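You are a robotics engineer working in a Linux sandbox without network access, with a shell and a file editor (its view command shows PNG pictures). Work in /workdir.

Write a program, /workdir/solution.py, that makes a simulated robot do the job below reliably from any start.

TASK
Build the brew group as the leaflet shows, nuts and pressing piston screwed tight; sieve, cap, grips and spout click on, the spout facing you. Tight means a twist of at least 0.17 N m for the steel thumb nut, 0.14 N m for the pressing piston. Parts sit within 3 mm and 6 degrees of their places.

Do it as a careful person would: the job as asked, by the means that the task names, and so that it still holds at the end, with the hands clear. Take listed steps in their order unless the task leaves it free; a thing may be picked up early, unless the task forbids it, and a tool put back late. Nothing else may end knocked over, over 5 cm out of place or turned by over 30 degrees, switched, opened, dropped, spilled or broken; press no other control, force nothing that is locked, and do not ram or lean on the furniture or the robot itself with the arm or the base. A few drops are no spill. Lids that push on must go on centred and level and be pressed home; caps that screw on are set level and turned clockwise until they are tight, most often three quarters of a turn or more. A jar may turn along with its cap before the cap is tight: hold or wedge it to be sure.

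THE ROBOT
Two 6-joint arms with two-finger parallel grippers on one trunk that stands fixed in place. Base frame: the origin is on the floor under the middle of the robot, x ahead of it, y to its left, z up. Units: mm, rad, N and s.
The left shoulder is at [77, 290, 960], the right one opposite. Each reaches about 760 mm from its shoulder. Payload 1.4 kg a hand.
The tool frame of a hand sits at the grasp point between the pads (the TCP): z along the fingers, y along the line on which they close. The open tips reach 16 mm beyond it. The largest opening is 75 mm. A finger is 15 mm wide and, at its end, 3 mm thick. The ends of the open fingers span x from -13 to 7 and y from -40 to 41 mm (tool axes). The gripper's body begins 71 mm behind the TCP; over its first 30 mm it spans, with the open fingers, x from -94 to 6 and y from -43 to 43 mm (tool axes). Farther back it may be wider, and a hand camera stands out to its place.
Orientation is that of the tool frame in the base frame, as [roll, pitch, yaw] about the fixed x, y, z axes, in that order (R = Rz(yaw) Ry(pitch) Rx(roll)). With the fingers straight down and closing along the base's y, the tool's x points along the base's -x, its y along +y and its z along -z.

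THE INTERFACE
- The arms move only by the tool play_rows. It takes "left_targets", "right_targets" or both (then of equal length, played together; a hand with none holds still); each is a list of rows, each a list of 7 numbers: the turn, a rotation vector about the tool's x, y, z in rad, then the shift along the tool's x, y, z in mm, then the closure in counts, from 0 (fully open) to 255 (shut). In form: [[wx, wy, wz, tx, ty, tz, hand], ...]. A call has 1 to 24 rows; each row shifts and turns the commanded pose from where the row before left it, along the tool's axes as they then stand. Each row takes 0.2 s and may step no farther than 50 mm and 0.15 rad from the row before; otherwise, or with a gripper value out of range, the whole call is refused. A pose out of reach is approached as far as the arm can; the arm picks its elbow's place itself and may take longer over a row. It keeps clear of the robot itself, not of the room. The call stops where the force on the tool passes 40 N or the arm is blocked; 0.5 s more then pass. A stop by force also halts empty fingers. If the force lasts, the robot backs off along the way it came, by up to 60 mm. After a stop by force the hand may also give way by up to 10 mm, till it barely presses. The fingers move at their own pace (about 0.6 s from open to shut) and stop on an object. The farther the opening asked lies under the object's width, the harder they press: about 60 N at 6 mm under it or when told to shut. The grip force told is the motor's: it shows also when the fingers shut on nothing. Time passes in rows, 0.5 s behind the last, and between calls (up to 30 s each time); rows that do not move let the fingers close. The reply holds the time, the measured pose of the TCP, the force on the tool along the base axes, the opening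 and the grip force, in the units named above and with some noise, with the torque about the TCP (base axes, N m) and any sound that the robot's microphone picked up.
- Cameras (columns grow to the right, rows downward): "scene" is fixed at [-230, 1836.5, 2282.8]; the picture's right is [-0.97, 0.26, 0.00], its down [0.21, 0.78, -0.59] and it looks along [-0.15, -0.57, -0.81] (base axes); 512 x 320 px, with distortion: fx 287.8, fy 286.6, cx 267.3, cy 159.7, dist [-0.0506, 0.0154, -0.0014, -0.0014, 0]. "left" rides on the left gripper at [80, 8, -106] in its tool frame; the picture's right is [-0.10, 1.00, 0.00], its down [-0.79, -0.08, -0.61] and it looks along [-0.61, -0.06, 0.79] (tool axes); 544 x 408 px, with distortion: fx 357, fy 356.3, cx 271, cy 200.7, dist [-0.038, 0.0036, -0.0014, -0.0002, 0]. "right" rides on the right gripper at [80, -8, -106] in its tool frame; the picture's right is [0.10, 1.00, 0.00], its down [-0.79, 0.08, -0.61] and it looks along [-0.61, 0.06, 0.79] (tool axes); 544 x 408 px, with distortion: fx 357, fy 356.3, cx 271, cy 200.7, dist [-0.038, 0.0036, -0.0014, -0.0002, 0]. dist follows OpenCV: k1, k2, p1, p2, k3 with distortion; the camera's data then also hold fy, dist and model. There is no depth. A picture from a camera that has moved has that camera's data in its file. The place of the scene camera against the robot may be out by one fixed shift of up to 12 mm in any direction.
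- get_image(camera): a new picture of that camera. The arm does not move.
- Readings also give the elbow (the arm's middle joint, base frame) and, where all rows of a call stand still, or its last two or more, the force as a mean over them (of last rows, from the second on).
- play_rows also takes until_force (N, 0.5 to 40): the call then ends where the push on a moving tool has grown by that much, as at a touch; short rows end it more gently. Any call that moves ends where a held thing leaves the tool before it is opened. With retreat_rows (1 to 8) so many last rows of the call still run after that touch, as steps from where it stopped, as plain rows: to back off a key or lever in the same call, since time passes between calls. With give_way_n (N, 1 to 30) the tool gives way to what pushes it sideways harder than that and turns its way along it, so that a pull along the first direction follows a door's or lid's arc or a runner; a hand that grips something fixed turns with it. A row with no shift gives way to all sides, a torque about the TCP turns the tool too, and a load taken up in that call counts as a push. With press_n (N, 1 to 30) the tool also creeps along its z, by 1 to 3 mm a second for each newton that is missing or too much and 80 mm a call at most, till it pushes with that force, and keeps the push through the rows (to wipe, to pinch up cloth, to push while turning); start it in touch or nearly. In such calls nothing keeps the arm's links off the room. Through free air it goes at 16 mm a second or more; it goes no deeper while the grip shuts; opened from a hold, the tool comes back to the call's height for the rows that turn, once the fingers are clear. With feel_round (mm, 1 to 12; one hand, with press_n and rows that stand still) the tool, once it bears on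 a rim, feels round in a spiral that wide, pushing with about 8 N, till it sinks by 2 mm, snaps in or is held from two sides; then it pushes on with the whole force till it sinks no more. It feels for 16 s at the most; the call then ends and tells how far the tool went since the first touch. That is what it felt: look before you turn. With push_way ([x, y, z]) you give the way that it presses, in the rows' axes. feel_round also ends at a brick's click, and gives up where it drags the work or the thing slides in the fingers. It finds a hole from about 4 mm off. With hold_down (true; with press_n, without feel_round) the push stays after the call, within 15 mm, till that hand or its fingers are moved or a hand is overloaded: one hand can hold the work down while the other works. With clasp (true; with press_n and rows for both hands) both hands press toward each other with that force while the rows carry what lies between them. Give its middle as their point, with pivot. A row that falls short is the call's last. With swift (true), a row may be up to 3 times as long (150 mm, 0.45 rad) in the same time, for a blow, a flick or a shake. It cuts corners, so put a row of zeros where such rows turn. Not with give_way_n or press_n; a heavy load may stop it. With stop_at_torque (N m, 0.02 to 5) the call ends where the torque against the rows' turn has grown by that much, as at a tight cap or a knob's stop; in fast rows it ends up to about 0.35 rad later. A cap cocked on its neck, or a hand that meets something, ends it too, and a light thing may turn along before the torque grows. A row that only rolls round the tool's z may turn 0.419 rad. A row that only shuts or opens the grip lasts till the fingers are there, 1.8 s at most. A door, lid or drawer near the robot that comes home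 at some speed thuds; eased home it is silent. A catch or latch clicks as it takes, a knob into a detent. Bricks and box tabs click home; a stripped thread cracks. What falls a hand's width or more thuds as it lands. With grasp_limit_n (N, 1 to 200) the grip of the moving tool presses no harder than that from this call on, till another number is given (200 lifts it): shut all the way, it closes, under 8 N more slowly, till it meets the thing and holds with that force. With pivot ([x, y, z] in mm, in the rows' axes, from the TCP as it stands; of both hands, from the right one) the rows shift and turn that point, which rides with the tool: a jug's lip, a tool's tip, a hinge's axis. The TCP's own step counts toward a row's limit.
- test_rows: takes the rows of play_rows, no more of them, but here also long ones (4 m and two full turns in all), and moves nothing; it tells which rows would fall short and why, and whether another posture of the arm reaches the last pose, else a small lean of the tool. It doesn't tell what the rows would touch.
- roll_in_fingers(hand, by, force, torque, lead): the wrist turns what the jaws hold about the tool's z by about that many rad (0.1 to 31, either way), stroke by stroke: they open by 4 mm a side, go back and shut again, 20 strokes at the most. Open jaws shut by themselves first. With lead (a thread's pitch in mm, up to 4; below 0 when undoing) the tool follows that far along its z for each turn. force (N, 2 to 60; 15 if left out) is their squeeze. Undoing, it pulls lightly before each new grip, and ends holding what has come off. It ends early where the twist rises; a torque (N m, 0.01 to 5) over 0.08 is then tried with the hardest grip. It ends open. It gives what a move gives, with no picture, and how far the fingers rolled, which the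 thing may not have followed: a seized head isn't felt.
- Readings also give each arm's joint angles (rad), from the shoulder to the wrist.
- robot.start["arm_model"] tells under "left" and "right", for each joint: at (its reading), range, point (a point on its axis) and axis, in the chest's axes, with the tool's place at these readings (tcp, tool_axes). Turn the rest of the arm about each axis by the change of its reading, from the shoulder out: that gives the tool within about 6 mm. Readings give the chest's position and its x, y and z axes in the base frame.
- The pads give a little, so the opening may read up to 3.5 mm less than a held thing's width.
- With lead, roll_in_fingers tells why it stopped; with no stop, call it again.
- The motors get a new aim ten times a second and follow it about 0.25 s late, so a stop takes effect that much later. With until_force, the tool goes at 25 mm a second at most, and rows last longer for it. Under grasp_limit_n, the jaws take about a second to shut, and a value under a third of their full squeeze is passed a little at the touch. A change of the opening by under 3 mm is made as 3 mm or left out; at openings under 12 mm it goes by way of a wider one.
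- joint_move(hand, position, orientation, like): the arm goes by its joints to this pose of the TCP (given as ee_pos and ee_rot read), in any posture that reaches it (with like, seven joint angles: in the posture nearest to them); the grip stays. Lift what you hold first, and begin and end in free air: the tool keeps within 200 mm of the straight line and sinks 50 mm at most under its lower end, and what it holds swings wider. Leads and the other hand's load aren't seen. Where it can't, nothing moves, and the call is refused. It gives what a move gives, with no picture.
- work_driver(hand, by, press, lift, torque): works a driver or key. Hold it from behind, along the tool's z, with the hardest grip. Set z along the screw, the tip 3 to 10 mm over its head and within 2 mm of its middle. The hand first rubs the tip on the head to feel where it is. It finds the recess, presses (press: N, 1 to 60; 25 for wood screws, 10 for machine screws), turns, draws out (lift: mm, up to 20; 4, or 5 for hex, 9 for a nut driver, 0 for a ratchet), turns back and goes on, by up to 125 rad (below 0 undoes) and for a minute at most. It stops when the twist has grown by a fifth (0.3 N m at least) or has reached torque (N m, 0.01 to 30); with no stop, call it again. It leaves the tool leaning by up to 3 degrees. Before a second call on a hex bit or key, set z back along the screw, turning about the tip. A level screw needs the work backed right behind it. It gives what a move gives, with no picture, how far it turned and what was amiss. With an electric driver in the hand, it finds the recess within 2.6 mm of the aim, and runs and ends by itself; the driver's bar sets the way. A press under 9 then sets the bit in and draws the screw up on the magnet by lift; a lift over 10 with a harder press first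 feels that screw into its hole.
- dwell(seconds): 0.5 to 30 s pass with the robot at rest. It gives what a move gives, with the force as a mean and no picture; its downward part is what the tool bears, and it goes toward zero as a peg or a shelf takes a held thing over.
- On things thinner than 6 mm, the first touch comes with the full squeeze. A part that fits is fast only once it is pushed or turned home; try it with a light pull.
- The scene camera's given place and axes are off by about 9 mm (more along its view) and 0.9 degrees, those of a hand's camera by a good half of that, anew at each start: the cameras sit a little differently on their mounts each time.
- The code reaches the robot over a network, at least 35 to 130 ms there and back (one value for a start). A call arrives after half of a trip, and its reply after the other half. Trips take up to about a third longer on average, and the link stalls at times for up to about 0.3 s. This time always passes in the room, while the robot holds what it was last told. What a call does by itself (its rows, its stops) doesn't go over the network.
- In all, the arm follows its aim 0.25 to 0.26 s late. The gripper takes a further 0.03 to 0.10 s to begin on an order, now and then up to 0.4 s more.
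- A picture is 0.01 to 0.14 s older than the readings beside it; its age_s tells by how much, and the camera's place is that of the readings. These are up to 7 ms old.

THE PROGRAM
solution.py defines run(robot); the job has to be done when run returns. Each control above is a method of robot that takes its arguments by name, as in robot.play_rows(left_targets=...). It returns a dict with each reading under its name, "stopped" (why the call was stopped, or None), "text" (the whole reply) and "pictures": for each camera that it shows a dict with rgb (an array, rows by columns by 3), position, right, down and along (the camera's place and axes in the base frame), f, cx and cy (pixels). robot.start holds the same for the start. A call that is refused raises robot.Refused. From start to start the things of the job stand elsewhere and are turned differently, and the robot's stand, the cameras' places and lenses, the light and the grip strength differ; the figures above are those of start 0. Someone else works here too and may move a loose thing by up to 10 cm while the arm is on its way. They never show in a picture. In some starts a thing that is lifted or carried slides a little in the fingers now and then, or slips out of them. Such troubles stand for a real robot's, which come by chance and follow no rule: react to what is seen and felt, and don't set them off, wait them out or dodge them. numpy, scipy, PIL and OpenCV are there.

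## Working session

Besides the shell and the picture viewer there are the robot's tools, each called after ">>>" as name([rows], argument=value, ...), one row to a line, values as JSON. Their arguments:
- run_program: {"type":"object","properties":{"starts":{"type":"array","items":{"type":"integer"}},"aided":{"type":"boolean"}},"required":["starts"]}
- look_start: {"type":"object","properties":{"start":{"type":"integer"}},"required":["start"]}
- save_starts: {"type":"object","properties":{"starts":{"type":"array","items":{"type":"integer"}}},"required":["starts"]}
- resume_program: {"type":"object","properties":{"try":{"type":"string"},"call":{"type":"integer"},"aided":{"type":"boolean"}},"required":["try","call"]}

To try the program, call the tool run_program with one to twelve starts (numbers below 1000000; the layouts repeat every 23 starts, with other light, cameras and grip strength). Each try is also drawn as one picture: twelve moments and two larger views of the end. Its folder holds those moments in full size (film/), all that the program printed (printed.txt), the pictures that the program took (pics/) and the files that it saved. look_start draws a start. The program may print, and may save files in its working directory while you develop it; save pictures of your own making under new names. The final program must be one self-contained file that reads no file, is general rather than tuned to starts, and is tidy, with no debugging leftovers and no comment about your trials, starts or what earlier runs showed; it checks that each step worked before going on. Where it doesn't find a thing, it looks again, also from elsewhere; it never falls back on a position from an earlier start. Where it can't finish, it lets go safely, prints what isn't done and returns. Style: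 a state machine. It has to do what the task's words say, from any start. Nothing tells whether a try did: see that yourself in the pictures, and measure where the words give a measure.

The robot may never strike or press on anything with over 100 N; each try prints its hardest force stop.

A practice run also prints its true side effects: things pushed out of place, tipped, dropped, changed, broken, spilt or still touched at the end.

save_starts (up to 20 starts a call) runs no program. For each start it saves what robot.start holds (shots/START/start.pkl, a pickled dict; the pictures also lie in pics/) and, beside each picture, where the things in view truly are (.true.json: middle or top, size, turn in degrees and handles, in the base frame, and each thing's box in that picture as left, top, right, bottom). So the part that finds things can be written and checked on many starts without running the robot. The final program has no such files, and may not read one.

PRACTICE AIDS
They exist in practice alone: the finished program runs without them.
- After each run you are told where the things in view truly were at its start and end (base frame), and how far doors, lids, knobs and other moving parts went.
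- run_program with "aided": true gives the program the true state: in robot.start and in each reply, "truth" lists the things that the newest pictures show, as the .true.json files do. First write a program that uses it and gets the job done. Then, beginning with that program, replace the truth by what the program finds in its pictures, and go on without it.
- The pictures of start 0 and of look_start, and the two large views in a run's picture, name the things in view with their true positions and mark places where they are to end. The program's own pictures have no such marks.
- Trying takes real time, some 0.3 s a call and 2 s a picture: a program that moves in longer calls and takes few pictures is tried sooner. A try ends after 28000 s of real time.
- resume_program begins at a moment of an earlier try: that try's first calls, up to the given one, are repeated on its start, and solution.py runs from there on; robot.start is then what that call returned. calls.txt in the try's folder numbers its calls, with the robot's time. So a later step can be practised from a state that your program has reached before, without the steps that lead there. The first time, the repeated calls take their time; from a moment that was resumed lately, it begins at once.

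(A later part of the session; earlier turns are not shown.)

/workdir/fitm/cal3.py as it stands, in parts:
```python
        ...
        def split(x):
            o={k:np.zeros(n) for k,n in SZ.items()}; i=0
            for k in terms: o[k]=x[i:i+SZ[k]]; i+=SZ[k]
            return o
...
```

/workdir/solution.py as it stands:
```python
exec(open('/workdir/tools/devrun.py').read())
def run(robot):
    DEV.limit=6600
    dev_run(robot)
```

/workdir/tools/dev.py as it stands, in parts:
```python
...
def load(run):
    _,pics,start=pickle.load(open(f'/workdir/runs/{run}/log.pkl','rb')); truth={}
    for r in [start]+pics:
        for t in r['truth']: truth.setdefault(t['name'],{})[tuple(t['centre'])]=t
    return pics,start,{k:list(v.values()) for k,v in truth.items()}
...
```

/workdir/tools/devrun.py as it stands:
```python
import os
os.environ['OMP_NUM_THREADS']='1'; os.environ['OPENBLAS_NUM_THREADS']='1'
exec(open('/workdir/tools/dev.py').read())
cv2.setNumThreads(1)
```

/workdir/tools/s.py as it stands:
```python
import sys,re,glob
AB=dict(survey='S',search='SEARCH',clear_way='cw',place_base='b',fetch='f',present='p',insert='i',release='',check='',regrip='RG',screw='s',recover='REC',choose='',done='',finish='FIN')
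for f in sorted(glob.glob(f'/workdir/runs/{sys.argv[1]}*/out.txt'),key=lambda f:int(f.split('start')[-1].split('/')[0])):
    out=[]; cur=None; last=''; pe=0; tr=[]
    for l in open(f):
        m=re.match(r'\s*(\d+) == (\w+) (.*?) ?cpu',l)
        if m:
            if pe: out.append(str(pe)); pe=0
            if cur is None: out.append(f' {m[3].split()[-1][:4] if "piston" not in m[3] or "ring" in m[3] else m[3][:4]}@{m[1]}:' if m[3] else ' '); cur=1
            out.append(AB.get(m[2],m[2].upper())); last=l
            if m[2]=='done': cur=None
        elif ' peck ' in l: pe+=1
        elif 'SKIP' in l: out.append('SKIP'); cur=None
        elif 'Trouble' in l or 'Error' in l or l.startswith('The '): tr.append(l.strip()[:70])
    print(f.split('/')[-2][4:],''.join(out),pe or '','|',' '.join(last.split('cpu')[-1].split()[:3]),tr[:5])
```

```bash
cd /workdir; timeout 300 python3 fitm/mock.py 029_start34 2>&1 | tail -4 | cut -c1-200; python3 - <<'E'
import json,glob
for s in range(20):
    seen={}
    for f in glob.glob(f'/workdir/shots/{s}/pics/*.true.json'):
        for t in json.load(open(f))['things']: seen[(t['name'],tuple(t['centre']))]=t
    b=[t for t in seen.values() if t['name']=='brew group base'][0]
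    print(s,'base',[int(v) for v in b['centre'][:2]],int(b['yaw']),[(t['name'].split()[-1] if 'piston' not in t['name'] else t['name'][:5],t['tilt']) for t in seen.values() if t['tilt']>15 and not any(k in t['name'] for k in ('spring','frame','pin'))])
E
```

```text
 698 == face  cpu 66 pics 129 t 1013
 702   misfit spout 0.6 [0.0, 0.0, 0.0, 0.0, 0.0, 0.0] 
 702 == finish  cpu 67 pics 131 t 1021
The brew group is built.
0 base [516, 55] 93 [('plunger', 90)]
1 base [570, 60] -83 [('plate', 16)]
2 base [544, 133] -7 []
3 base [511, 91] -168 [('spout', 90)]
4 base [500, 126] 166 []
5 base [521, 151] 50 [('cap', 131), ('grip', 21)]
6 base [590, 129] 165 []
7 base [507, 104] 5 []
8 base [557, 31] -94 [('grip', 90)]
9 base [498, 22] 4 [('eject', 65)]
10 base [585, 3] -78 []
11 base [543, 93] 167 [('plate', 16), ('grip', 90)]
12 base [486, -39] -2 []
13 base [490, 94] 12 []
14 base [556, 34] -173 []
15 base [542, -2] 85 [('grip', 27)]
16 base [489, -8] -73 [('plate', 17)]
17 base [526, 109] -59 []
18 base [510, 7] -179 []
19 base [571, 4] 2 [('cap', 85)]
```

```bash
cd /workdir; sed -i 's/DEV.limit=6600/DEV.limit=10200/' solution.py; cat solution.py; rm -rf /tmp/src_030; cp -r src /tmp/src_030; df -h /workdir | tail -1
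```

```text
exec(open('/workdir/tools/devrun.py').read())
def run(robot):
    DEV.limit=10200
    dev_run(robot)
/dev/vda        252G  8.1G   74G  10% /
```

>>> run_program(starts=[23,26,28,29,31,57,37,53], aided=true)

```text
start 23: the program ran to its end; ended at 820 s after 349 calls; force stops 0; side effects: none; picture: runs/030_start23/film.png
truly, at the start (base frame, mm): brew group base middle [516.0, 55.0, 810.0], turned 93.0 degrees; ejector piston middle [293.0, 207.0, 770.0], turned 35.0 degrees; locking pin middle [341.0, 305.0, 755.0], turned -91.0 degrees; piston ring middle [332.0, 370.0, 758.0], turned -91.0 degrees; brew cylinder middle [430.0, 256.0, 770.0], turned 85.0 degrees; side frame middle [527.0, 358.0, 801.0], turned -91.0 degrees; long spring middle [422.0, 424.0, 777.0], turned -91.0 degrees; side frame middle [526.0, 268.0, 801.0], turned -91.0 degrees; head plate middle [594.0, -229.0, 754.0], turned -75.0 degrees; coffee sieve middle [333.0, 440.0, 758.0], turned -91.0 degrees; steel thumb nut middle [425.0, -163.0, 755.0], turned 60.0 degrees; steel thumb nut middle [497.0, -141.0, 755.0], turned -100.0 degrees; pressing piston middle [443.0, -299.0, 778.0], turned -153.0 degrees; valve cap middle [379.0, -335.0, 760.0], turned -162.0 degrees; coffee spout middle [373.0, -212.0, 757.0], turned 85.0 degrees; release grip middle [289.0, -182.0, 753.0], turned -43.0 degrees
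truly, at the end (base frame, mm): brew group base middle [373.0, 40.0, 810.0], turned -89.0 degrees; ejector piston middle [373.0, 40.0, 778.0], turned -6.0 degrees; locking pin middle [359.0, 34.0, 768.0], turned -89.0 degrees; piston ring middle [373.0, 40.0, 798.0], turned -76.0 degrees; brew cylinder middle [430.0, 256.0, 770.0], turned 84.0 degrees; long spring middle [422.0, 364.0, 777.0], turned -91.0 degrees; side frame middle [526.0, 358.0, 801.0], turned -91.0 degrees; side frame middle [525.0, 268.0, 801.0], turned -91.0 degrees; head plate middle [594.0, -229.0, 754.0], turned -75.0 degrees; valve plunger middle [466.0, -223.0, 763.0], turned 165.0 degrees; coffee sieve middle [333.0, 441.0, 758.0], turned -91.0 degrees; steel thumb nut middle [425.0, -163.0, 755.0], turned 60.0 degrees; steel thumb nut middle [497.0, -141.0, 755.0], turned -100.0 degrees; pressing piston middle [443.0, -299.0, 778.0], turned -153.0 degrees; valve cap middle [379.0, -335.0, 760.0], turned -162.0 degrees; coffee spout middle [373.0, -213.0, 757.0], turned 85.0 degrees

start 26: the program ran to its end; ended at 2491 s after 1097 calls; force stops 0; side effects: bg grip1 is still touched; picture: runs/030_start26/film.png
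truly, at the start (base frame, mm): brew group base middle [511.0, 91.0, 810.0], turned -168.0 degrees; ejector piston middle [334.0, 336.0, 762.0], turned 108.0 degrees; locking pin middle [513.0, 503.0, 755.0], turned 63.0 degrees; piston ring middle [386.0, 405.0, 758.0], turned -90.0 degrees; brew cylinder middle [495.0, 274.0, 770.0], turned -95.0 degrees; long spring middle [476.0, 400.0, 777.0], turned -90.0 degrees; side frame middle [581.0, 395.0, 801.0], turned -90.0 degrees; long spring middle [476.0, 460.0, 777.0], turned -90.0 degrees; side frame middle [581.0, 305.0, 801.0], turned -90.0 degrees; head plate middle [609.0, -97.0, 761.0], turned -31.0 degrees; valve plunger middle [384.0, -181.0, 763.0], turned -20.0 degrees; coffee sieve middle [386.0, 475.0, 758.0], turned -90.0 degrees; steel thumb nut middle [471.0, -66.0, 755.0], turned -19.0 degrees; steel thumb nut middle [501.0, -125.0, 755.0], turned -89.0 degrees; pressing piston middle [534.0, -266.0, 778.0], turned -128.0 degrees; valve cap middle [385.0, -233.0, 760.0], turned -75.0 degrees
truly, at the end (base frame, mm): brew group base middle [371.0, 87.0, 810.0], turned -93.0 degrees; locking pin middle [358.0, 82.0, 768.0], turned -93.0 degrees; brew cylinder middle [371.0, 87.0, 804.0], turned -92.0 degrees; side frame middle [374.0, 144.0, 809.0], turned -93.0 degrees; long spring middle [374.0, 127.0, 831.0], turned -163.0 degrees; side frame middle [368.0, 32.0, 809.0], turned -93.0 degrees; head plate middle [371.0, 88.0, 869.0], turned 87.0 degrees; coffee sieve middle [371.0, 87.0, 800.0], turned 117.0 degrees; steel thumb nut middle [373.0, 127.0, 875.0], turned 27.0 degrees; steel thumb nut middle [369.0, 47.0, 875.0], turned -51.0 degrees; pressing piston middle [371.0, 88.0,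 875.0], turned -23.0 degrees; valve cap middle [371.0, 88.0, 917.0], turned -49.0 degrees; coffee spout middle [359.0, 90.0, 929.0], turned -101.0 degrees; release grip middle [374.0, 157.0, 889.0], turned 89.0 degrees; brew group fittings board middle [492.0, -165.0, 748.0], turned -89.0 degrees; brew group parts board middle [491.0, 376.0, 755.0], turned -90.0 degrees

start 28: the program ran to its end; ended at 2430 s after 1031 calls; force stops 0; side effects: none; picture: runs/030_start28/film.png
truly, at the start (base frame, mm): brew group base middle [521.0, 151.0, 810.0], turned 50.0 degrees; ejector piston middle [357.0, 306.0, 770.0], turned -29.0 degrees; locking pin middle [319.0, 390.0, 755.0], turned -22.0 degrees; piston ring middle [336.0, 455.0, 758.0], turned -90.0 degrees; brew cylinder middle [426.0, 355.0, 770.0], turned -90.0 degrees; long spring middle [426.0, 450.0, 777.0], turned -90.0 degrees; side frame middle [531.0, 445.0, 801.0], turned -90.0 degrees; long spring middle [426.0, 510.0, 777.0], turned -90.0 degrees; side frame middle [531.0, 355.0, 801.0], turned -90.0 degrees; head plate middle [541.0, -90.0, 763.0], turned -90.0 degrees; valve plunger middle [360.0, -64.0, 763.0], turned 105.0 degrees; coffee sieve middle [336.0, 525.0, 758.0], turned -90.0 degrees; steel thumb nut middle [436.0, -22.0, 755.0], turned -70.0 degrees; steel thumb nut middle [456.0, -117.0, 755.0], turned -108.0 degrees; pressing piston middle [422.0, -231.0, 778.0], turned 161.0 degrees; valve cap middle [267.0, -75.0, 750.0], turned -167.0 degrees
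truly, at the end (base frame, mm): brew group base middle [375.0, 140.0, 810.0], turned -87.0 degrees; brew cylinder middle [374.0, 139.0, 804.0], turned 93.0 degrees; long spring middle [376.0, 100.0, 831.0], turned -121.0 degrees; side frame middle [372.0, 195.0, 809.0], turned -87.0 degrees; long spring middle [372.0, 180.0, 831.0], turned -165.0 degrees; side frame middle [377.0, 84.0, 809.0], turned -87.0 degrees; head plate middle [374.0, 140.0, 869.0], turned -87.0 degrees; coffee sieve middle [374.0, 140.0, 800.0], turned 144.0 degrees; steel thumb nut middle [373.0, 180.0, 875.0], turned -145.0 degrees; steel thumb nut middle [377.0, 100.0, 875.0], turned -78.0 degrees; pressing piston middle [374.0, 140.0, 875.0], turned -127.0 degrees; valve cap middle [374.0, 140.0, 917.0], turned -168.0 degrees; coffee spout middle [362.0, 140.0, 929.0], turned -87.0 degrees; release grip middle [378.0, 73.0, 875.0], turned 93.0 degrees; release grip middle [370.0, 207.0, 875.0], turned -87.0 degrees; brew group parts board middle [443.0, 425.0, 755.0], turned -90.0 degrees

start 29: the program ran to its end; ended at 2101 s after 942 calls; force stops 0; side effects: none; picture: runs/030_start29/film.png
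truly, at the start (base frame, mm): brew group base middle [590.0, 129.0, 810.0], turned 165.0 degrees; ejector piston middle [371.0, 357.0, 770.0], turned 175.0 degrees; locking pin middle [518.0, 552.0, 755.0], turned 107.0 degrees; piston ring middle [358.0, 448.0, 758.0], turned -84.0 degrees; brew cylinder middle [468.0, 345.0, 770.0], turned -27.0 degrees; side frame middle [553.0, 459.0, 801.0], turned -84.0 degrees; long spring middle [442.0, 512.0, 777.0], turned -84.0 degrees; side frame middle [562.0, 369.0, 801.0], turned -84.0 degrees; head plate middle [592.0, -90.0, 763.0], turned -89.0 degrees; valve plunger middle [382.0, -193.0, 763.0], turned 89.0 degrees; coffee sieve middle [351.0, 518.0, 758.0], turned -84.0 degrees; steel thumb nut middle [479.0, -36.0, 755.0], turned -5.0 degrees; steel thumb nut middle [502.0, -87.0, 755.0], turned -89.0 degrees; pressing piston middle [488.0, -226.0, 778.0], turned 109.0 degrees; valve cap middle [422.0, -190.0, 760.0], turned 144.0 degrees; coffee spout middle [335.0, -136.0, 746.0], turned -90.0 degrees
truly, at the end (base frame, mm): brew group base middle [377.0, 140.0, 810.0], turned -90.0 degrees; locking pin middle [364.0, 134.0, 768.0], turned -91.0 degrees; brew cylinder middle [377.0, 140.0, 804.0], turned -90.0 degrees; long spring middle [377.0, 100.0, 831.0], turned -146.0 degrees; side frame middle [377.0, 196.0, 809.0], turned -89.0 degrees; long spring middle [376.0, 179.0, 831.0], turned -113.0 degrees; side frame middle [378.0, 84.0, 809.0], turned -89.0 degrees; head plate middle [377.0, 140.0, 869.0], turned -89.0 degrees; coffee sieve middle [377.0, 140.0, 800.0], turned 137.0 degrees; steel thumb nut middle [376.0, 180.0, 875.0], turned 31.0 degrees; steel thumb nut middle [377.0, 100.0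, 875.0], turned -52.0 degrees; pressing piston middle [377.0, 140.0, 875.0], turned -172.0 degrees; valve cap middle [377.0, 140.0, 917.0], turned -173.0 degrees; coffee spout middle [365.0, 140.0, 929.0], turned -88.0 degrees; release grip middle [378.0, 73.0, 875.0], turned 91.0 degrees; release grip middle [375.0, 207.0, 875.0], turned 91.0 degrees

start 31: the program ran to its end; ended at 2446 s after 1114 calls; force stops 0; side effects: none; picture: runs/030_start31/film.png
truly, at the start (base frame, mm): brew group base middle [557.0, 31.0, 810.0], turned -94.0 degrees; ejector piston middle [369.0, 239.0, 770.0], turned 165.0 degrees; locking pin middle [611.0, 178.0, 747.0], turned 93.0 degrees; piston ring middle [386.0, 355.0, 758.0], turned -90.0 degrees; brew cylinder middle [510.0, 279.0, 770.0], turned -84.0 degrees; side frame middle [581.0, 345.0, 801.0], turned -90.0 degrees; long spring middle [476.0, 410.0, 777.0], turned -90.0 degrees; side frame middle [581.0, 255.0, 801.0], turned -90.0 degrees; head plate middle [634.0, -164.0, 759.0], turned -67.0 degrees; coffee sieve middle [386.0, 425.0, 758.0], turned -90.0 degrees; steel thumb nut middle [510.0, -146.0, 755.0], turned 81.0 degrees; pressing piston middle [465.0, -327.0, 778.0], turned 115.0 degrees; valve cap middle [390.0, -325.0, 760.0], turned 149.0 degrees; coffee spout middle [425.0, -170.0, 757.0], turned 70.0 degrees; release grip middle [327.0, -246.0, 747.0], turned 11.0 degrees; brew group parts board middle [491.0, 325.0, 755.0], turned -90.0 degrees
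truly, at the end (base frame, mm): brew group base middle [373.0, 35.0, 810.0], turned -89.0 degrees; brew cylinder middle [373.0, 35.0, 804.0], turned 91.0 degrees; long spring middle [373.0, -4.0, 831.0], turned -151.0 degrees; side frame middle [373.0, 91.0, 809.0], turned -89.0 degrees; long spring middle [372.0, 76.0, 831.0], turned -156.0 degrees; side frame middle [374.0, -21.0, 809.0], turned -89.0 degrees; head plate middle [373.0, 36.0, 869.0], turned -88.0 degrees; coffee sieve middle [373.0, 35.0, 800.0], turned 143.0 degrees; steel thumb nut middle [373.0, 75.0, 875.0], turned 112.0 degrees; steel thumb nut middle [374.0, -5.0, 875.0], turned -36.0 degrees; pressing piston middle [373.0, 36.0, 875.0], turned -147.0 degrees; valve cap middle [373.0, 36.0, 917.0], turned -145.0 degrees; coffee spout middle [361.0, 36.0, 929.0], turned -89.0 degrees; release grip middle [375.0, -31.0, 875.0], turned -89.0 degrees; release grip middle [371.0, 103.0, 876.0], turned 92.0 degrees; brew group parts board middle [491.0, 325.0, 755.0], turned -90.0 degrees

start 57: the program ran to its end; ended at 1172 s after 497 calls; force stops 0; side effects: none; picture: runs/030_start57/film.png
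truly, at the start (base frame, mm): brew group base middle [543.0, 93.0, 810.0], turned 167.0 degrees; ejector piston middle [442.0, 243.0, 770.0], turned 165.0 degrees; locking pin middle [411.0, 322.0, 755.0], turned 120.0 degrees; piston ring middle [416.0, 395.0, 758.0], turned -86.0 degrees; brew cylinder middle [513.0, 302.0, 770.0], turned -86.0 degrees; long spring middle [506.0, 397.0, 777.0], turned -86.0 degrees; side frame middle [611.0, 400.0, 801.0], turned -86.0 degrees; long spring middle [501.0, 457.0, 777.0], turned -86.0 degrees; side frame middle [618.0, 310.0, 801.0], turned -86.0 degrees; head plate middle [698.0, -184.0, 755.0], turned 78.0 degrees; valve plunger middle [475.0, -45.0, 763.0], turned -44.0 degrees; coffee sieve middle [410.0, 465.0, 758.0], turned -86.0 degrees; steel thumb nut middle [503.0, -133.0, 755.0], turned -127.0 degrees; pressing piston middle [559.0, -281.0, 778.0], turned -44.0 degrees; valve cap middle [447.0, -276.0, 760.0], turned 88.0 degrees; coffee spout middle [475.0, -228.0, 757.0], turned 159.0 degrees
truly, at the end (base frame, mm): brew group base middle [380.0, 90.0, 810.0], turned -88.0 degrees; locking pin middle [367.0, 84.0, 768.0], turned -88.0 degrees; brew cylinder middle [380.0, 90.0, 804.0], turned -88.0 degrees; long spring middle [381.0, 51.0, 831.0], turned -139.0 degrees; side frame middle [378.0, 146.0, 809.0], turned -88.0 degrees; long spring middle [379.0, 130.0, 831.0], turned 177.0 degrees; side frame middle [383.0, 35.0, 809.0], turned -88.0 degrees; head plate middle [698.0, -184.0, 755.0], turned 79.0 degrees; valve plunger middle [467.0, 371.0, 763.0], turned -7.0 degrees; coffee sieve middle [380.0, 91.0, 800.0], turned 146.0 degrees; steel thumb nut middle [606.0, -147.0, 755.0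], turned -141.0 degrees; steel thumb nut middle [503.0, -133.0, 755.0], turned -127.0 degrees; pressing piston middle [559.0, -281.0, 778.0], turned -44.0 degrees; valve cap middle [447.0, -276.0, 760.0], turned 88.0 degrees; release grip middle [639.0, -25.0, 747.0], turned -31.0 degrees; brew group fittings board middle [539.0, -177.0, 748.0], turned -90.0 degrees

start 37: the program ran to its end; ended at 2116 s after 968 calls; force stops 0; side effects: none; picture: runs/030_start37/film.png
truly, at the start (base frame, mm): brew group base middle [556.0, 34.0, 810.0], turned -173.0 degrees; ejector piston middle [475.0, 414.0, 770.0], turned -153.0 degrees; locking pin middle [393.0, 250.0, 755.0], turned -91.0 degrees; piston ring middle [385.0, 315.0, 758.0], turned -91.0 degrees; brew cylinder middle [473.0, 213.0, 770.0], turned -91.0 degrees; long spring middle [474.0, 308.0, 777.0], turned -91.0 degrees; side frame middle [579.0, 301.0, 801.0], turned -91.0 degrees; long spring middle [476.0, 368.0, 777.0], turned -91.0 degrees; side frame middle [578.0, 211.0, 801.0], turned -91.0 degrees; head plate middle [615.0, -291.0, 760.0], turned -71.0 degrees; valve plunger middle [390.0, -165.0, 763.0], turned 52.0 degrees; coffee sieve middle [386.0, 385.0, 758.0], turned -91.0 degrees; steel thumb nut middle [473.0, -193.0, 755.0], turned 33.0 degrees; steel thumb nut middle [522.0, -218.0, 755.0], turned -165.0 degrees; pressing piston middle [474.0, -329.0, 778.0], turned 81.0 degrees; valve cap middle [445.0, -391.0, 760.0], turned -102.0 degrees
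truly, at the end (base frame, mm): brew group base middle [374.0, 1.0, 810.0], turned -92.0 degrees; brew cylinder middle [374.0, 1.0, 804.0], turned -92.0 degrees; side frame middle [376.0, 57.0, 809.0], turned -92.0 degrees; side frame middle [372.0, -55.0, 809.0], turned -92.0 degrees; head plate middle [374.0, 2.0, 869.0], turned -92.0 degrees; steel thumb nut middle [376.0, 41.0, 875.0], turned 85.0 degrees; steel thumb nut middle [373.0, -39.0, 875.0], turned -56.0 degrees; pressing piston middle [374.0, 2.0, 875.0], turned 169.0 degrees; valve cap middle [374.0, 2.0, 917.0], turned -98.0 degrees; coffee spout middle [362.0, 2.0, 929.0], turned -91.0 degrees; release grip middle [372.0, -65.0, 875.0], turned 88.0 degrees; release grip middle [376.0, 69.0, 875.0], turned 88.0 degrees; brew group parts board middle [489.0, 282.0, 755.0], turned -91.0 degrees; brew group fittings board middle [499.0, -262.0, 748.0], turned -93.0 degrees; panel dial rack middle [621.0, 505.0, 749.0], turned -90.0 degrees

start 53: the program ran to its end; ended at 1289 s after 600 calls; force stops 0; side effects: none; picture: runs/030_start53/film.png
truly, at the start (base frame, mm): brew group base middle [507.0, 104.0, 810.0], turned 5.0 degrees; ejector piston middle [338.0, 268.0, 762.0], turned -123.0 degrees; locking pin middle [670.0, 256.0, 747.0], turned -164.0 degrees; piston ring middle [386.0, 405.0, 758.0], turned -90.0 degrees; brew cylinder middle [476.0, 305.0, 770.0], turned -90.0 degrees; long spring middle [476.0, 400.0, 777.0], turned -90.0 degrees; side frame middle [581.0, 395.0, 801.0], turned -90.0 degrees; long spring middle [476.0, 460.0, 777.0], turned -90.0 degrees; head plate middle [591.0, -140.0, 763.0], turned -90.0 degrees; valve plunger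 middle [358.0, -105.0, 763.0], turned 58.0 degrees; steel thumb nut middle [532.0, -53.0, 755.0], turned 42.0 degrees; steel thumb nut middle [524.0, -153.0, 755.0], turned 31.0 degrees; pressing piston middle [501.0, -210.0, 778.0], turned -90.0 degrees; valve cap middle [442.0, -196.0, 760.0], turned 136.0 degrees; release grip middle [550.0, -285.0, 755.0], turned 162.0 degrees; release grip middle [336.0, -44.0, 747.0], turned 160.0 degrees
truly, at the end (base frame, mm): brew group base middle [374.0, 85.0, 810.0], turned -90.0 degrees; locking pin middle [360.0, 79.0, 768.0], turned -91.0 degrees; brew cylinder middle [373.0, 85.0, 804.0], turned -89.0 degrees; side frame middle [374.0, 142.0, 809.0], turned -90.0 degrees; side frame middle [374.0, 29.0, 809.0], turned -90.0 degrees; head plate middle [591.0, -140.0, 763.0], turned -90.0 degrees; steel thumb nut middle [532.0, -54.0, 755.0], turned 42.0 degrees; steel thumb nut middle [524.0, -154.0, 755.0], turned 31.0 degrees; pressing piston middle [501.0, -211.0, 778.0], turned -90.0 degrees; valve cap middle [442.0, -197.0, 760.0], turned 136.0 degrees; coffee spout middle [647.0, -165.0, 749.0], turned 165.0 degrees; brew group fittings board middle [491.0, -176.0, 748.0], turned -90.0 degrees; brew group leaflet middle [817.0, 63.0, 873.0], turned -93.0 degrees; brew group parts board middle [491.0, 375.0, 755.0], turned -90.0 degrees; trim ring middle [581.0, 570.0, 758.0], turned -90.0 degrees; trim ring middle [581.0, 640.0, 758.0], turned -90.0 degrees
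```

```bash
cd /workdir; python3 tools/s.py 030 | cut -c1-900; python3 tools/pk.py 030 | cut -c1-200
```

```text
start23  ejec@0:Scwcwcwbbbbbbbfpi1 pin@193:ffpi1 ring@241:cwbbbbbfpi1RECRECRECRECREC  | 111 wall 1316 ['Trouble: the right arm was held up.', 'Trouble: the right arm was held up.', 'Trouble: the right arm was held up.', 'Trouble: the right arm was held up.', 'Trouble: the right arm was held up.']
start26  ejec@0:Scwcwcwbbbbfpi1 pin@167:ffpi1 ring@220:cwbbbbbfpi1TAMP siev@301:fpi1 cyli@327:fpRECfpi1 spri@379:fpi1 spri@403:fpi1 fram@425:fpi1 fram@450:fpi1 plat@477:fpi1 nut@507:fpi1sss nut@618:fpi1ss pres@720:fpi2s plun@787:fpi1 cap@818:fpi1 spou@847:ffpi1FACE grip@900:fpRECfpi5pi5pRECfpRECfpRECREC  | 276 wall 5256 ['Trouble: the cylinder slipped from the fingers.', 'Trouble: the right arm was held up.', 'Trouble: the grip sits too far askew in the fingers.', 'Trouble: the grip sits too far askew in the fingers.', 'Trouble: the grip sits too far askew in the fingers.']
start28  ejec@0:Scwcwbbbbbbfpi2 pin@173:fpi1 ring@197:cwbbbbbfpi1TAMP siev@284:fpi1 cyli@308:fpi1 spri@335:fpi1 spri@361:fpi1 fram@382:fpi2 fram@416:fpi1 plat@438:fpi1 nut@466:fpi1sss nut@581:fpi2ss pres@690:fpi1s plun@746:fpi1 cap@773:ffRECfpi1 spou@843:ffpRECffffpi1FACE grip@963:fpi1 grip@992:fpi1 FACEFIN  | 224 wall 4602 ['Trouble: the cap slipped from the fingers.', 'Trouble: the spout slipped from the fingers.', 'The brew group is built.']
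start29  ejec@0:Scwbbbbbfpi1 pin@137:ffpi3 ring@203:cwbbbbbfpi1 siev@280:fpi1 cyli@304:fpi1 spri@331:fpi1 spri@351:fpi1 fram@371:fpi1 fram@398:fpi3 plat@443:fpi1 nut@477:fffpi1ss nut@593:fpi1sss pres@705:fpi1s plun@764:ffpi1 cap@805:fpi spou@830:ffpi1FACE grip@879:fpi1 grip@906:fpi1 FACEFIN  | 223 wall 4166 ['The brew group is built.']
start31  ejec@0:Scwcwcwbbbfpi1 pin@174:ffpi2 ring@228:cwbbbbbbfpi1 siev@312:fpi1RGiRGi cyli@361:fpi1 spri@390:fpi1 spri@412:fpi1 fram@438:fpi1 fram@464:fpi1 plat@494:fpi5pi1 nut@558:fpi1ss nut@662:fpi1ss pres@760:fpi1s plun@823:fpi1 cap@855:fpi1 spou@883:ffpi1FACE grip@931:fpRECffpRECfpRECfpi1 grip@1059:fpi2RGi FACEFIN  | 246 wall 5002 ['Trouble: the grip sits too far askew in the fingers.', 'Trouble: the grip sits too far askew in the fingers.', 'Trouble: the grip sits too far askew in the fingers.', 'The brew group is built.']
start37  ejec@0:Scwbbbbbfpi2 pin@149:fpi3RGi ring@207:cwbbbbbbfpi1 siev@286:fpi1 cyli@311:fpi1 spri@336:fpi1 spri@354:fpRECfpi1 fram@397:fpi1 fram@423:fpi1 plat@448:fpi1 nut@479:fpi1ss nut@577:fpRECffpi1ss pres@711:fpi1s plun@771:fpi3 cap@824:fpi1 spou@849:fpi1FACE grip@881:fpi3RGi grip@931:fpi1 FACEFIN  | 184 wall 4213 ['Trouble: the spring slipped from the fingers.', 'Trouble: the thumb nut slipped from the fingers.', 'The brew group is built.']
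start53  ejec@0:Scwcwbbbbfpi1 pin@144:ffpi5pi1RGi ring@243:cwbbbbfpi5TAMPTAMPTAMPTAMP siev@382:fpi1 cyli@410:fpi1 spri@435:fpi1 spri@456:fpi1 fram@485:fpi1 fram@515:fpi2 plat@545:fffffffff  | 174 wall 2300 []
start57  ejec@0:Scwcwcwcwbbbbbfpi1 pin@209:ffpi5 ring@270:cwbbbbfpi1 siev@330:fpi1 cyli@357:fpi1 spri@388:fpi1 spri@409:fpi1 fram@433:fpi1 fram@457:fpi2 plat@492:fRECSKIP  | 141 wall 2037 ['Trouble: the head plate cannot be picked up.']
ejector piston   n  8 peck 5/10 stir_hi 3/5 stir_lo 0/0 miss 0.8 drift 1.5 z -0.3 | surv 160 clea 80 plac 107 fetc 24 pres 10 inse 19
locking pin      n  8 peck 0/22 stir_hi 6/20 stir_lo 2/2 miss 1.7 drift 1.6 z 0.1 | fetc 71 pres 12 inse 36 regr 4
piston ring      n  7 peck 1/12 stir_hi 6/8 stir_lo 2/2 miss 0.9 drift 2.5 z -0.3 | plac 131 fetc 24 pres 14 inse 21 chec 32 tamp 16 reco 6
sieve            n  7 peck 5/7 stir_hi 2/2 stir_lo 0/0 miss 0.4 drift 1.3 z -0.5 | fetc 22 pres 13 inse 22 rele 4
cylinder         n  7 peck 4/7 stir_hi 1/1 stir_lo 2/2 miss 0.6 drift 0.7 z -1.2 | fetc 36 pres 11 inse 17
spring           n 14 peck 12/14 stir_hi 1/1 stir_lo 0/0 miss 0.8 drift 1.8 z 0.8 | fetc 22 pres 9 inse 14
side frame       n 14 peck 1/19 stir_hi 7/12 stir_lo 6/6 miss 1.2 drift 1.3 z -0.3 | fetc 23 pres 10 inse 20
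head plate       n  5 peck 2/10 stir_hi 3/8 stir_lo 0/0 miss 0.9 drift 1.6 z -0.2 | fetc 55 pres 12 inse 28
thumb nut        n 10 peck 3/11 stir_hi 5/6 stir_lo 1/1 miss 0.8 drift 1.7 z 0.4 | fetc 50 pres 10 inse 15 rele 6 scre 179
pressing piston  n  5 peck 3/6 stir_hi 1/2 stir_lo 1/1 miss 0.9 drift 3.1 z -0.3 | fetc 26 pres 10 inse 20 rele 6 scre 67
plunger          n  5 peck 2/7 stir_hi 0/2 stir_lo 3/3 miss 1.2 drift 1.6 z -1.0 | fetc 37 pres 9 inse 26
cap              n  5 peck 4/4 stir_hi 0/0 stir_lo 0/0 miss 0.7 drift 0.0 z 0.0 | fetc 50 pres 9 inse 13
spout            n  5 peck 2/5 stir_hi 2/2 stir_lo 1/1 miss 0.9 drift 0.7 z -0.7 | fetc 87 pres 10 inse 19 face 10
grip             n  8 peck 3/21 stir_hi 5/18 stir_lo 0/0 miss 1.1 drift 1.2 z 2.3 | fetc 54 pres 27 reco 20 inse 46
```

```bash
cd /workdir; for s in 23 57 53 26; do echo "--- $s"; grep -v "settle" runs/030_start$s/out.txt | tail -32 | cut -c1-210; done
```

```text
--- 23
 295 == present piston ring cpu 100 wall 1111 pics 66 t 686 rss 276
 300   scores [0.6, 0.48, 0.44, 0.41] hand [-0.0, -0.5, 0.1, 2.5, -0.0, -0.2] shift [[0.07, -0.29, -0.2], [-0.54, -0.39, -0.31]] mine [-0.4, -0.4, 69.4] true [-0.0, -1.0, 71.0] tilt 3 z [807.0, 815.0]
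 303   scores [0.59, 0.49, 0.58, 0.42] hand [-0.03, 0.19, 0.31, 0.24, 0.01, 0.04] shift [[0.2, 0.23, -0.09], [-0.42, -0.31, -0.27]] mine [0.1, -0.8, 69.5] true [-0.0, -1.0, 71.0] tilt 0 z [808.0, 814.0]
 303 == insert piston ring cpu 103 wall 1147 pics 70 t 700 rss 276
 307   over 0.7 [0.0, 0.0] [-2.2, -0.5, 6.9, 0.4, 0.6, 0.1]
 308   peck [0.41, 0.13, -0.5, 0.7, -0.37, 0.1]
 309   stir [-1.5, 0.3, -2.4, 0.7, -0.1, 0.0] 1.5
 309 == release piston ring cpu 103 wall 1178 pics 70 t 715 rss 276
 311 == check piston ring cpu 103 wall 1183 pics 70 t 718 rss 276
 316    ! right 735.6 None ['right hand out of reach, approached as far as the arm can: row 15 (row 15: the arm would meet the other arm; short by 8.0 mm and 0.0 rad)']
Trouble: the right arm was held up.
 317 == recover piston ring cpu 104 wall 1207 pics 70 t 736 rss 276
 322   found base 0.59 [373.0, 39.0, 810.0] yaw -89 lean 0 off [0.5, -1.0, 0.1] true yaw -89.0 tilt 0
 322 == check piston ring cpu 105 wall 1223 pics 71 t 747 rss 276
 324    ! right 756.5 None ['right hand out of reach, approached as far as the arm can: row 15 (row 15: the arm would meet the other arm; short by 6.0 mm and 0.0 rad)']
Trouble: the right arm was held up.
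 325 == recover piston ring cpu 106 wall 1238 pics 71 t 757 rss 276
 330   found base 0.59 [373.0, 39.0, 810.0] yaw -89 lean 0 off [0.5, -1.0, 0.1] true yaw -89.0 tilt 0
 330 == check piston ring cpu 107 wall 1252 pics 72 t 768 rss 276
 332    ! right 777.2 None ['right hand out of reach, approached as far as the arm can: row 15 (row 15: the arm would meet the other arm; short by 9.0 mm and 0.0 rad)']
Trouble: the right arm was held up.
 333 == recover piston ring cpu 108 wall 1265 pics 72 t 778 rss 276
 338   found base 0.58 [374.0, 39.0, 810.0] yaw -89 lean 0 off [0.5, -1.1, 0.0] true yaw -89.0 tilt 0
 338 == check piston ring cpu 109 wall 1278 pics 73 t 788 rss 276
 340    ! right 798.3 None ['right hand out of reach, approached as far as the arm can: row 15 (row 15: the arm would meet the other arm; short by 8.0 mm and 0.0 rad)']
Trouble: the right arm was held up.
 341 == recover piston ring cpu 110 wall 1290 pics 73 t 799 rss 276
 346   found base 0.59 [374.0, 39.0, 810.0] yaw -89 lean 0 off [0.6, -0.9, 0.0] true yaw -89.0 tilt 0
 346 == check piston ring cpu 111 wall 1304 pics 74 t 810 rss 276
 348    ! right 819.1 None ['right hand out of reach, approached as far as the arm can: row 15 (row 15: the arm would meet the other arm; short by 8.0 mm and 0.0 rad)']
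Trouble: the right arm was held up.
 349 == recover piston ring cpu 111 wall 1316 pics 74 t 820 rss 276
--- 57
 452   stir [1.6, -1.4, -6.9, -0.5, 0.5, -0.5] 1.5
 453   slid [1.1, -1.0, 0.1, -0.1, 0.2, -0.1]
 453 == release side frame cpu 132 wall 1878 pics 97 t 1090 rss 437
 455 == check side frame cpu 132 wall 1885 pics 97 t 1093 rss 437
 457   misfit side frame 0.73 [-0.05, 0.3, -0.08, -0.08, -0.14, -0.05] mine [56.0, 0.4, 67.7] true [55.1, 1.1, 69.0] tilt 0 z [756.0, 862.0]
 457 == done side frame cpu 133 wall 1889 pics 99 t 1093 rss 437
 457 == choose side frame cpu 134 wall 1889 pics 99 t 1093 rss 437
 457 == fetch side frame cpu 134 wall 1889 pics 99 t 1093 rss 437
 457   plan seat 1.7 left pick30 put30 w6+20 [0. 0. 0.]
 461   take side frame left 0.91 [1.4, -1.2, -1.1]
 467   shut 5.1 5.8 1.7 [1.2, 1.7, 1.5, 0.0, 0.3, -0.1]
 468 == present side frame cpu 134 wall 1922 pics 100 t 1117 rss 437
 473   scores [0.6, 0.0, 0.19, 0.0, 0.89, 0.64, 0.48, 0.6, 0.76, 0.74] hand [-0.2, -2.5, 0.5, -0.4, 0.1, 0.0] shift [[0.92, 0.45, 0.59], [-0.76, -0.38, -0.58]] mine [-55.2, 1.2, 100.2] true [-55.0, 0.9, 101.0] 
 473 == insert side frame cpu 135 wall 1944 pics 102 t 1127 rss 437
 480   over 1.7 [0.0, 0.0] [3.1, 4.9, 7.2, 0.3, -0.2, -0.1]
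 481   peck [0.5, 2.3, 0.3, -0.6, 0.4, 0.1]
 482   stir [1.4, 5.0, 0.3, -0.2, 0.5, 0.1] 1.5
 485   over 0.43 [0.44, -0.12] [2.8, 3.8, 8.0, 0.3, -0.1, -0.1]
 486   peck [-1.2, 0.3, -1.9, -1.0, 1.1, -0.0]
 487   stir [0.0, 0.1, -4.0, -1.2, 1.0, -0.2] 1.4
 488   slid [0.07, 0.01, 0.25, 0.14, 0.06, 0.14]
 488 == release side frame cpu 136 wall 2013 pics 102 t 1160 rss 437
 490 == check side frame cpu 136 wall 2019 pics 102 t 1164 rss 437
 492   misfit side frame 0.72 [-0.09, -0.54, -0.28, -0.16, -0.03, 0.13] mine [-56.3, -0.4, 67.5] true [-56.0, -0.0, 69.0] tilt 0 z [756.0, 862.0]
 492 == done side frame cpu 137 wall 2023 pics 104 t 1164 rss 437
 492 == choose head plate cpu 137 wall 2023 pics 104 t 1164 rss 437
 492 == fetch head plate cpu 137 wall 2023 pics 104 t 1164 rss 437
 496   found head plate 0.66 [700.0, -185.0, 754.0] yaw 79 lean 15 off [1.9, -1.3, -1.0] true yaw 79.0 tilt 16
 496   plan NONE
Trouble: the head plate cannot be picked up.
 496 == recover head plate cpu 141 wall 2037 pics 106 t 1172 rss 437
 496 SKIP
--- 53
 550   found head plate 0.54 [593.0, -142.0, 762.0] yaw 90 lean 0 off [2.1, -2.2, -1.0] true yaw -90.0 tilt 0
 550   plan seat 1.4 right pick30 put30 w58+18 [0. 0. 0.]
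 553   take head plate right 0.04 [-2.4, -0.6, -1.1]
 553 == fetch head plate cpu 166 wall 2195 pics 114 t 1221 rss 330
 557   found head plate 0.62 [594.0, -141.0, 762.0] yaw 90 lean 0 off [3.2, -1.3, -1.1] true yaw -90.0 tilt 0
 557   plan seat 1.6 right pick40 put40 w58+18 [0. 0. 0.]
 559   take head plate right 0.03 [1.1, -0.3, 2.7]
 559 == fetch head plate cpu 167 wall 2210 pics 117 t 1231 rss 330
 563   found head plate 0.62 [594.0, -141.0, 762.0] yaw 90 lean 0 off [3.0, -1.2, -1.2] true yaw -90.0 tilt 0
 563   plan seat 1.6 right pick40 put40 w58+18 [0. 0. 0.]
 565   take head plate right 0.03 [2.6, 0.7, 3.9]
 565 == fetch head plate cpu 168 wall 2225 pics 120 t 1240 rss 330
 569   found head plate 0.63 [594.0, -141.0, 762.0] yaw 90 lean 0 off [3.2, -1.1, -1.2] true yaw -90.0 tilt 0
 569   plan seat 1.6 right pick40 put40 w58+18 [0. 0. 0.]
 571   take head plate right 0.04 [-0.6, -0.4, 2.1]
 571 == fetch head plate cpu 169 wall 2239 pics 123 t 1250 rss 330
 575   found head plate 0.61 [594.0, -142.0, 762.0] yaw 90 lean 0 off [3.4, -1.6, -1.3] true yaw -90.0 tilt 0
 575   plan seat 1.6 right pick40 put40 w58+18 [0. 0. 0.]
 577   take head plate right 0.04 [3.2, -0.7, 3.2]
 577 == fetch head plate cpu 171 wall 2255 pics 126 t 1260 rss 330
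 581   found head plate 0.62 [594.0, -141.0, 762.0] yaw 90 lean 0 off [3.1, -1.0, -1.3] true yaw -90.0 tilt 0
 581   plan seat 1.6 right pick40 put40 w58+18 [0. 0. 0.]
 583   take head plate right 0.03 [-0.4, -1.1, 2.8]
 583 == fetch head plate cpu 172 wall 2269 pics 129 t 1270 rss 330
 587   found head plate 0.61 [594.0, -141.0, 762.0] yaw 90 lean 0 off [3.2, -1.2, -1.3] true yaw -90.0 tilt 0
 587   plan seat 1.6 right pick40 put40 w58+18 [0. 0. 0.]
 589   take head plate right 0.02 [-0.7, 0.6, 3.6]
 589 == fetch head plate cpu 173 wall 2285 pics 132 t 1280 rss 330
 593   found head plate 0.63 [594.0, -141.0, 762.0] yaw 90 lean 0 off [3.4, -1.1, -1.4] true yaw -90.0 tilt 0
 593   plan seat 1.6 right pick40 put40 w58+18 [0. 0. 0.]
 595   take head plate right 0.03 [-0.4, -0.1, 2.8]
 595 == fetch head plate cpu 174 wall 2300 pics 135 t 1289 rss 330
--- 26
1070   found base 0.46 [372.0, 89.0, 810.0] yaw -93 lean 0 off [0.6, 1.6, 0.4] true yaw -93.0 tilt 0
1071    ! right 2433.4 None ['head pan, tilt: [0.272, 0.988]']
1072    ! left 2437.7 None ['head pan, tilt: [0.272, 0.988]']
1073    ! left 2440.4 None ['head pan, tilt: [0.272, 0.988]']
1075    ! left 2443.7 None ['head pan, tilt: [0.272, 0.988]']
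1075 == choose grip cpu 247 wall 5136 pics 194 t 2444 rss 294
1075 == fetch grip cpu 247 wall 5136 pics 194 t 2444 rss 294
1076    ! left 2446.5 None ['head pan, tilt: [0.272, 0.988]']
1078    ! left 2450.8 None ['head pan, tilt: [0.272, 0.988]']
1079   found grip 0.68 [475.0, 279.0, 757.0] yaw 0 lean 1 no truth
1079   plan seat 0.9 left pick1 put0 w30+20 [0. 0. 0.]
1080    ! left 2456.0 None ['head pan, tilt: [0.272, 0.988]']
1081   take grip left 0.78 [-0.81, 0.22, 0.36]
1082    ! left 2457.9 None ['head pan, tilt: [0.272, 0.988]']
1083    ! left 2459.8 None ['head pan, tilt: [0.272, 0.988]']
1084    ! left 2461.6 None ['head pan, tilt: [0.272, 0.988]']
1085    ! left 2462.7 None ['head pan, tilt: [0.272, 0.988]']
1085   shut 29.2 30 1.2 [1.3, -0.7, 1.1, 0.8, 0.5, -0.1]
1086    ! left 2464.5 None ['head pan, tilt: [0.272, 0.988]']
1086 == present grip cpu 248 wall 5169 pics 197 t 2464 rss 294
1087    ! left 2468.7 None ['head pan, tilt: [0.272, 0.988]']
1088    ! left 2470.3 None ['head pan, tilt: [0.272, 0.988]']
1090    ! right 2474.6 None ['head pan, tilt: [0.272, 0.988]']
1091   anew grip 0.51 [-1.9, 0.1, 2.2, 0.4, 19.2, 0.2]
1091   scores [0.56, 0.0, 0.0, 0.0, 0.31, 0.51, 0.27, 0.34, 0.72, 0.76, 0.59, 0.49, 0.43, 0.53, 0.0, 0.68, 0.56, 0.51] hand [-1.0, 0.1, -0.5, -0.3, 22.3, -0.5] shift [[-0.7, 0.3, 0.5], [1.0, 0.6, 1.8]] no truth
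Trouble: the grip sits too far askew in the fingers.
1091 == recover grip cpu 250 wall 5195 pics 199 t 2475 rss 294
1094    ! right 2483.9 None ['head pan, tilt: [0.272, 0.988]']
1095   found base 0.33 [369.0, 90.0, 810.0] yaw -93 lean 0 off [-2.4, 3.4, 0.4] true yaw -93.0 tilt 0
1096    ! right 2490.5 None ['head pan, tilt: [0.272, 0.988]']
Trouble: the base was not found.
1097 == recover grip cpu 276 wall 5256 pics 201 t 2490 rss 294
```

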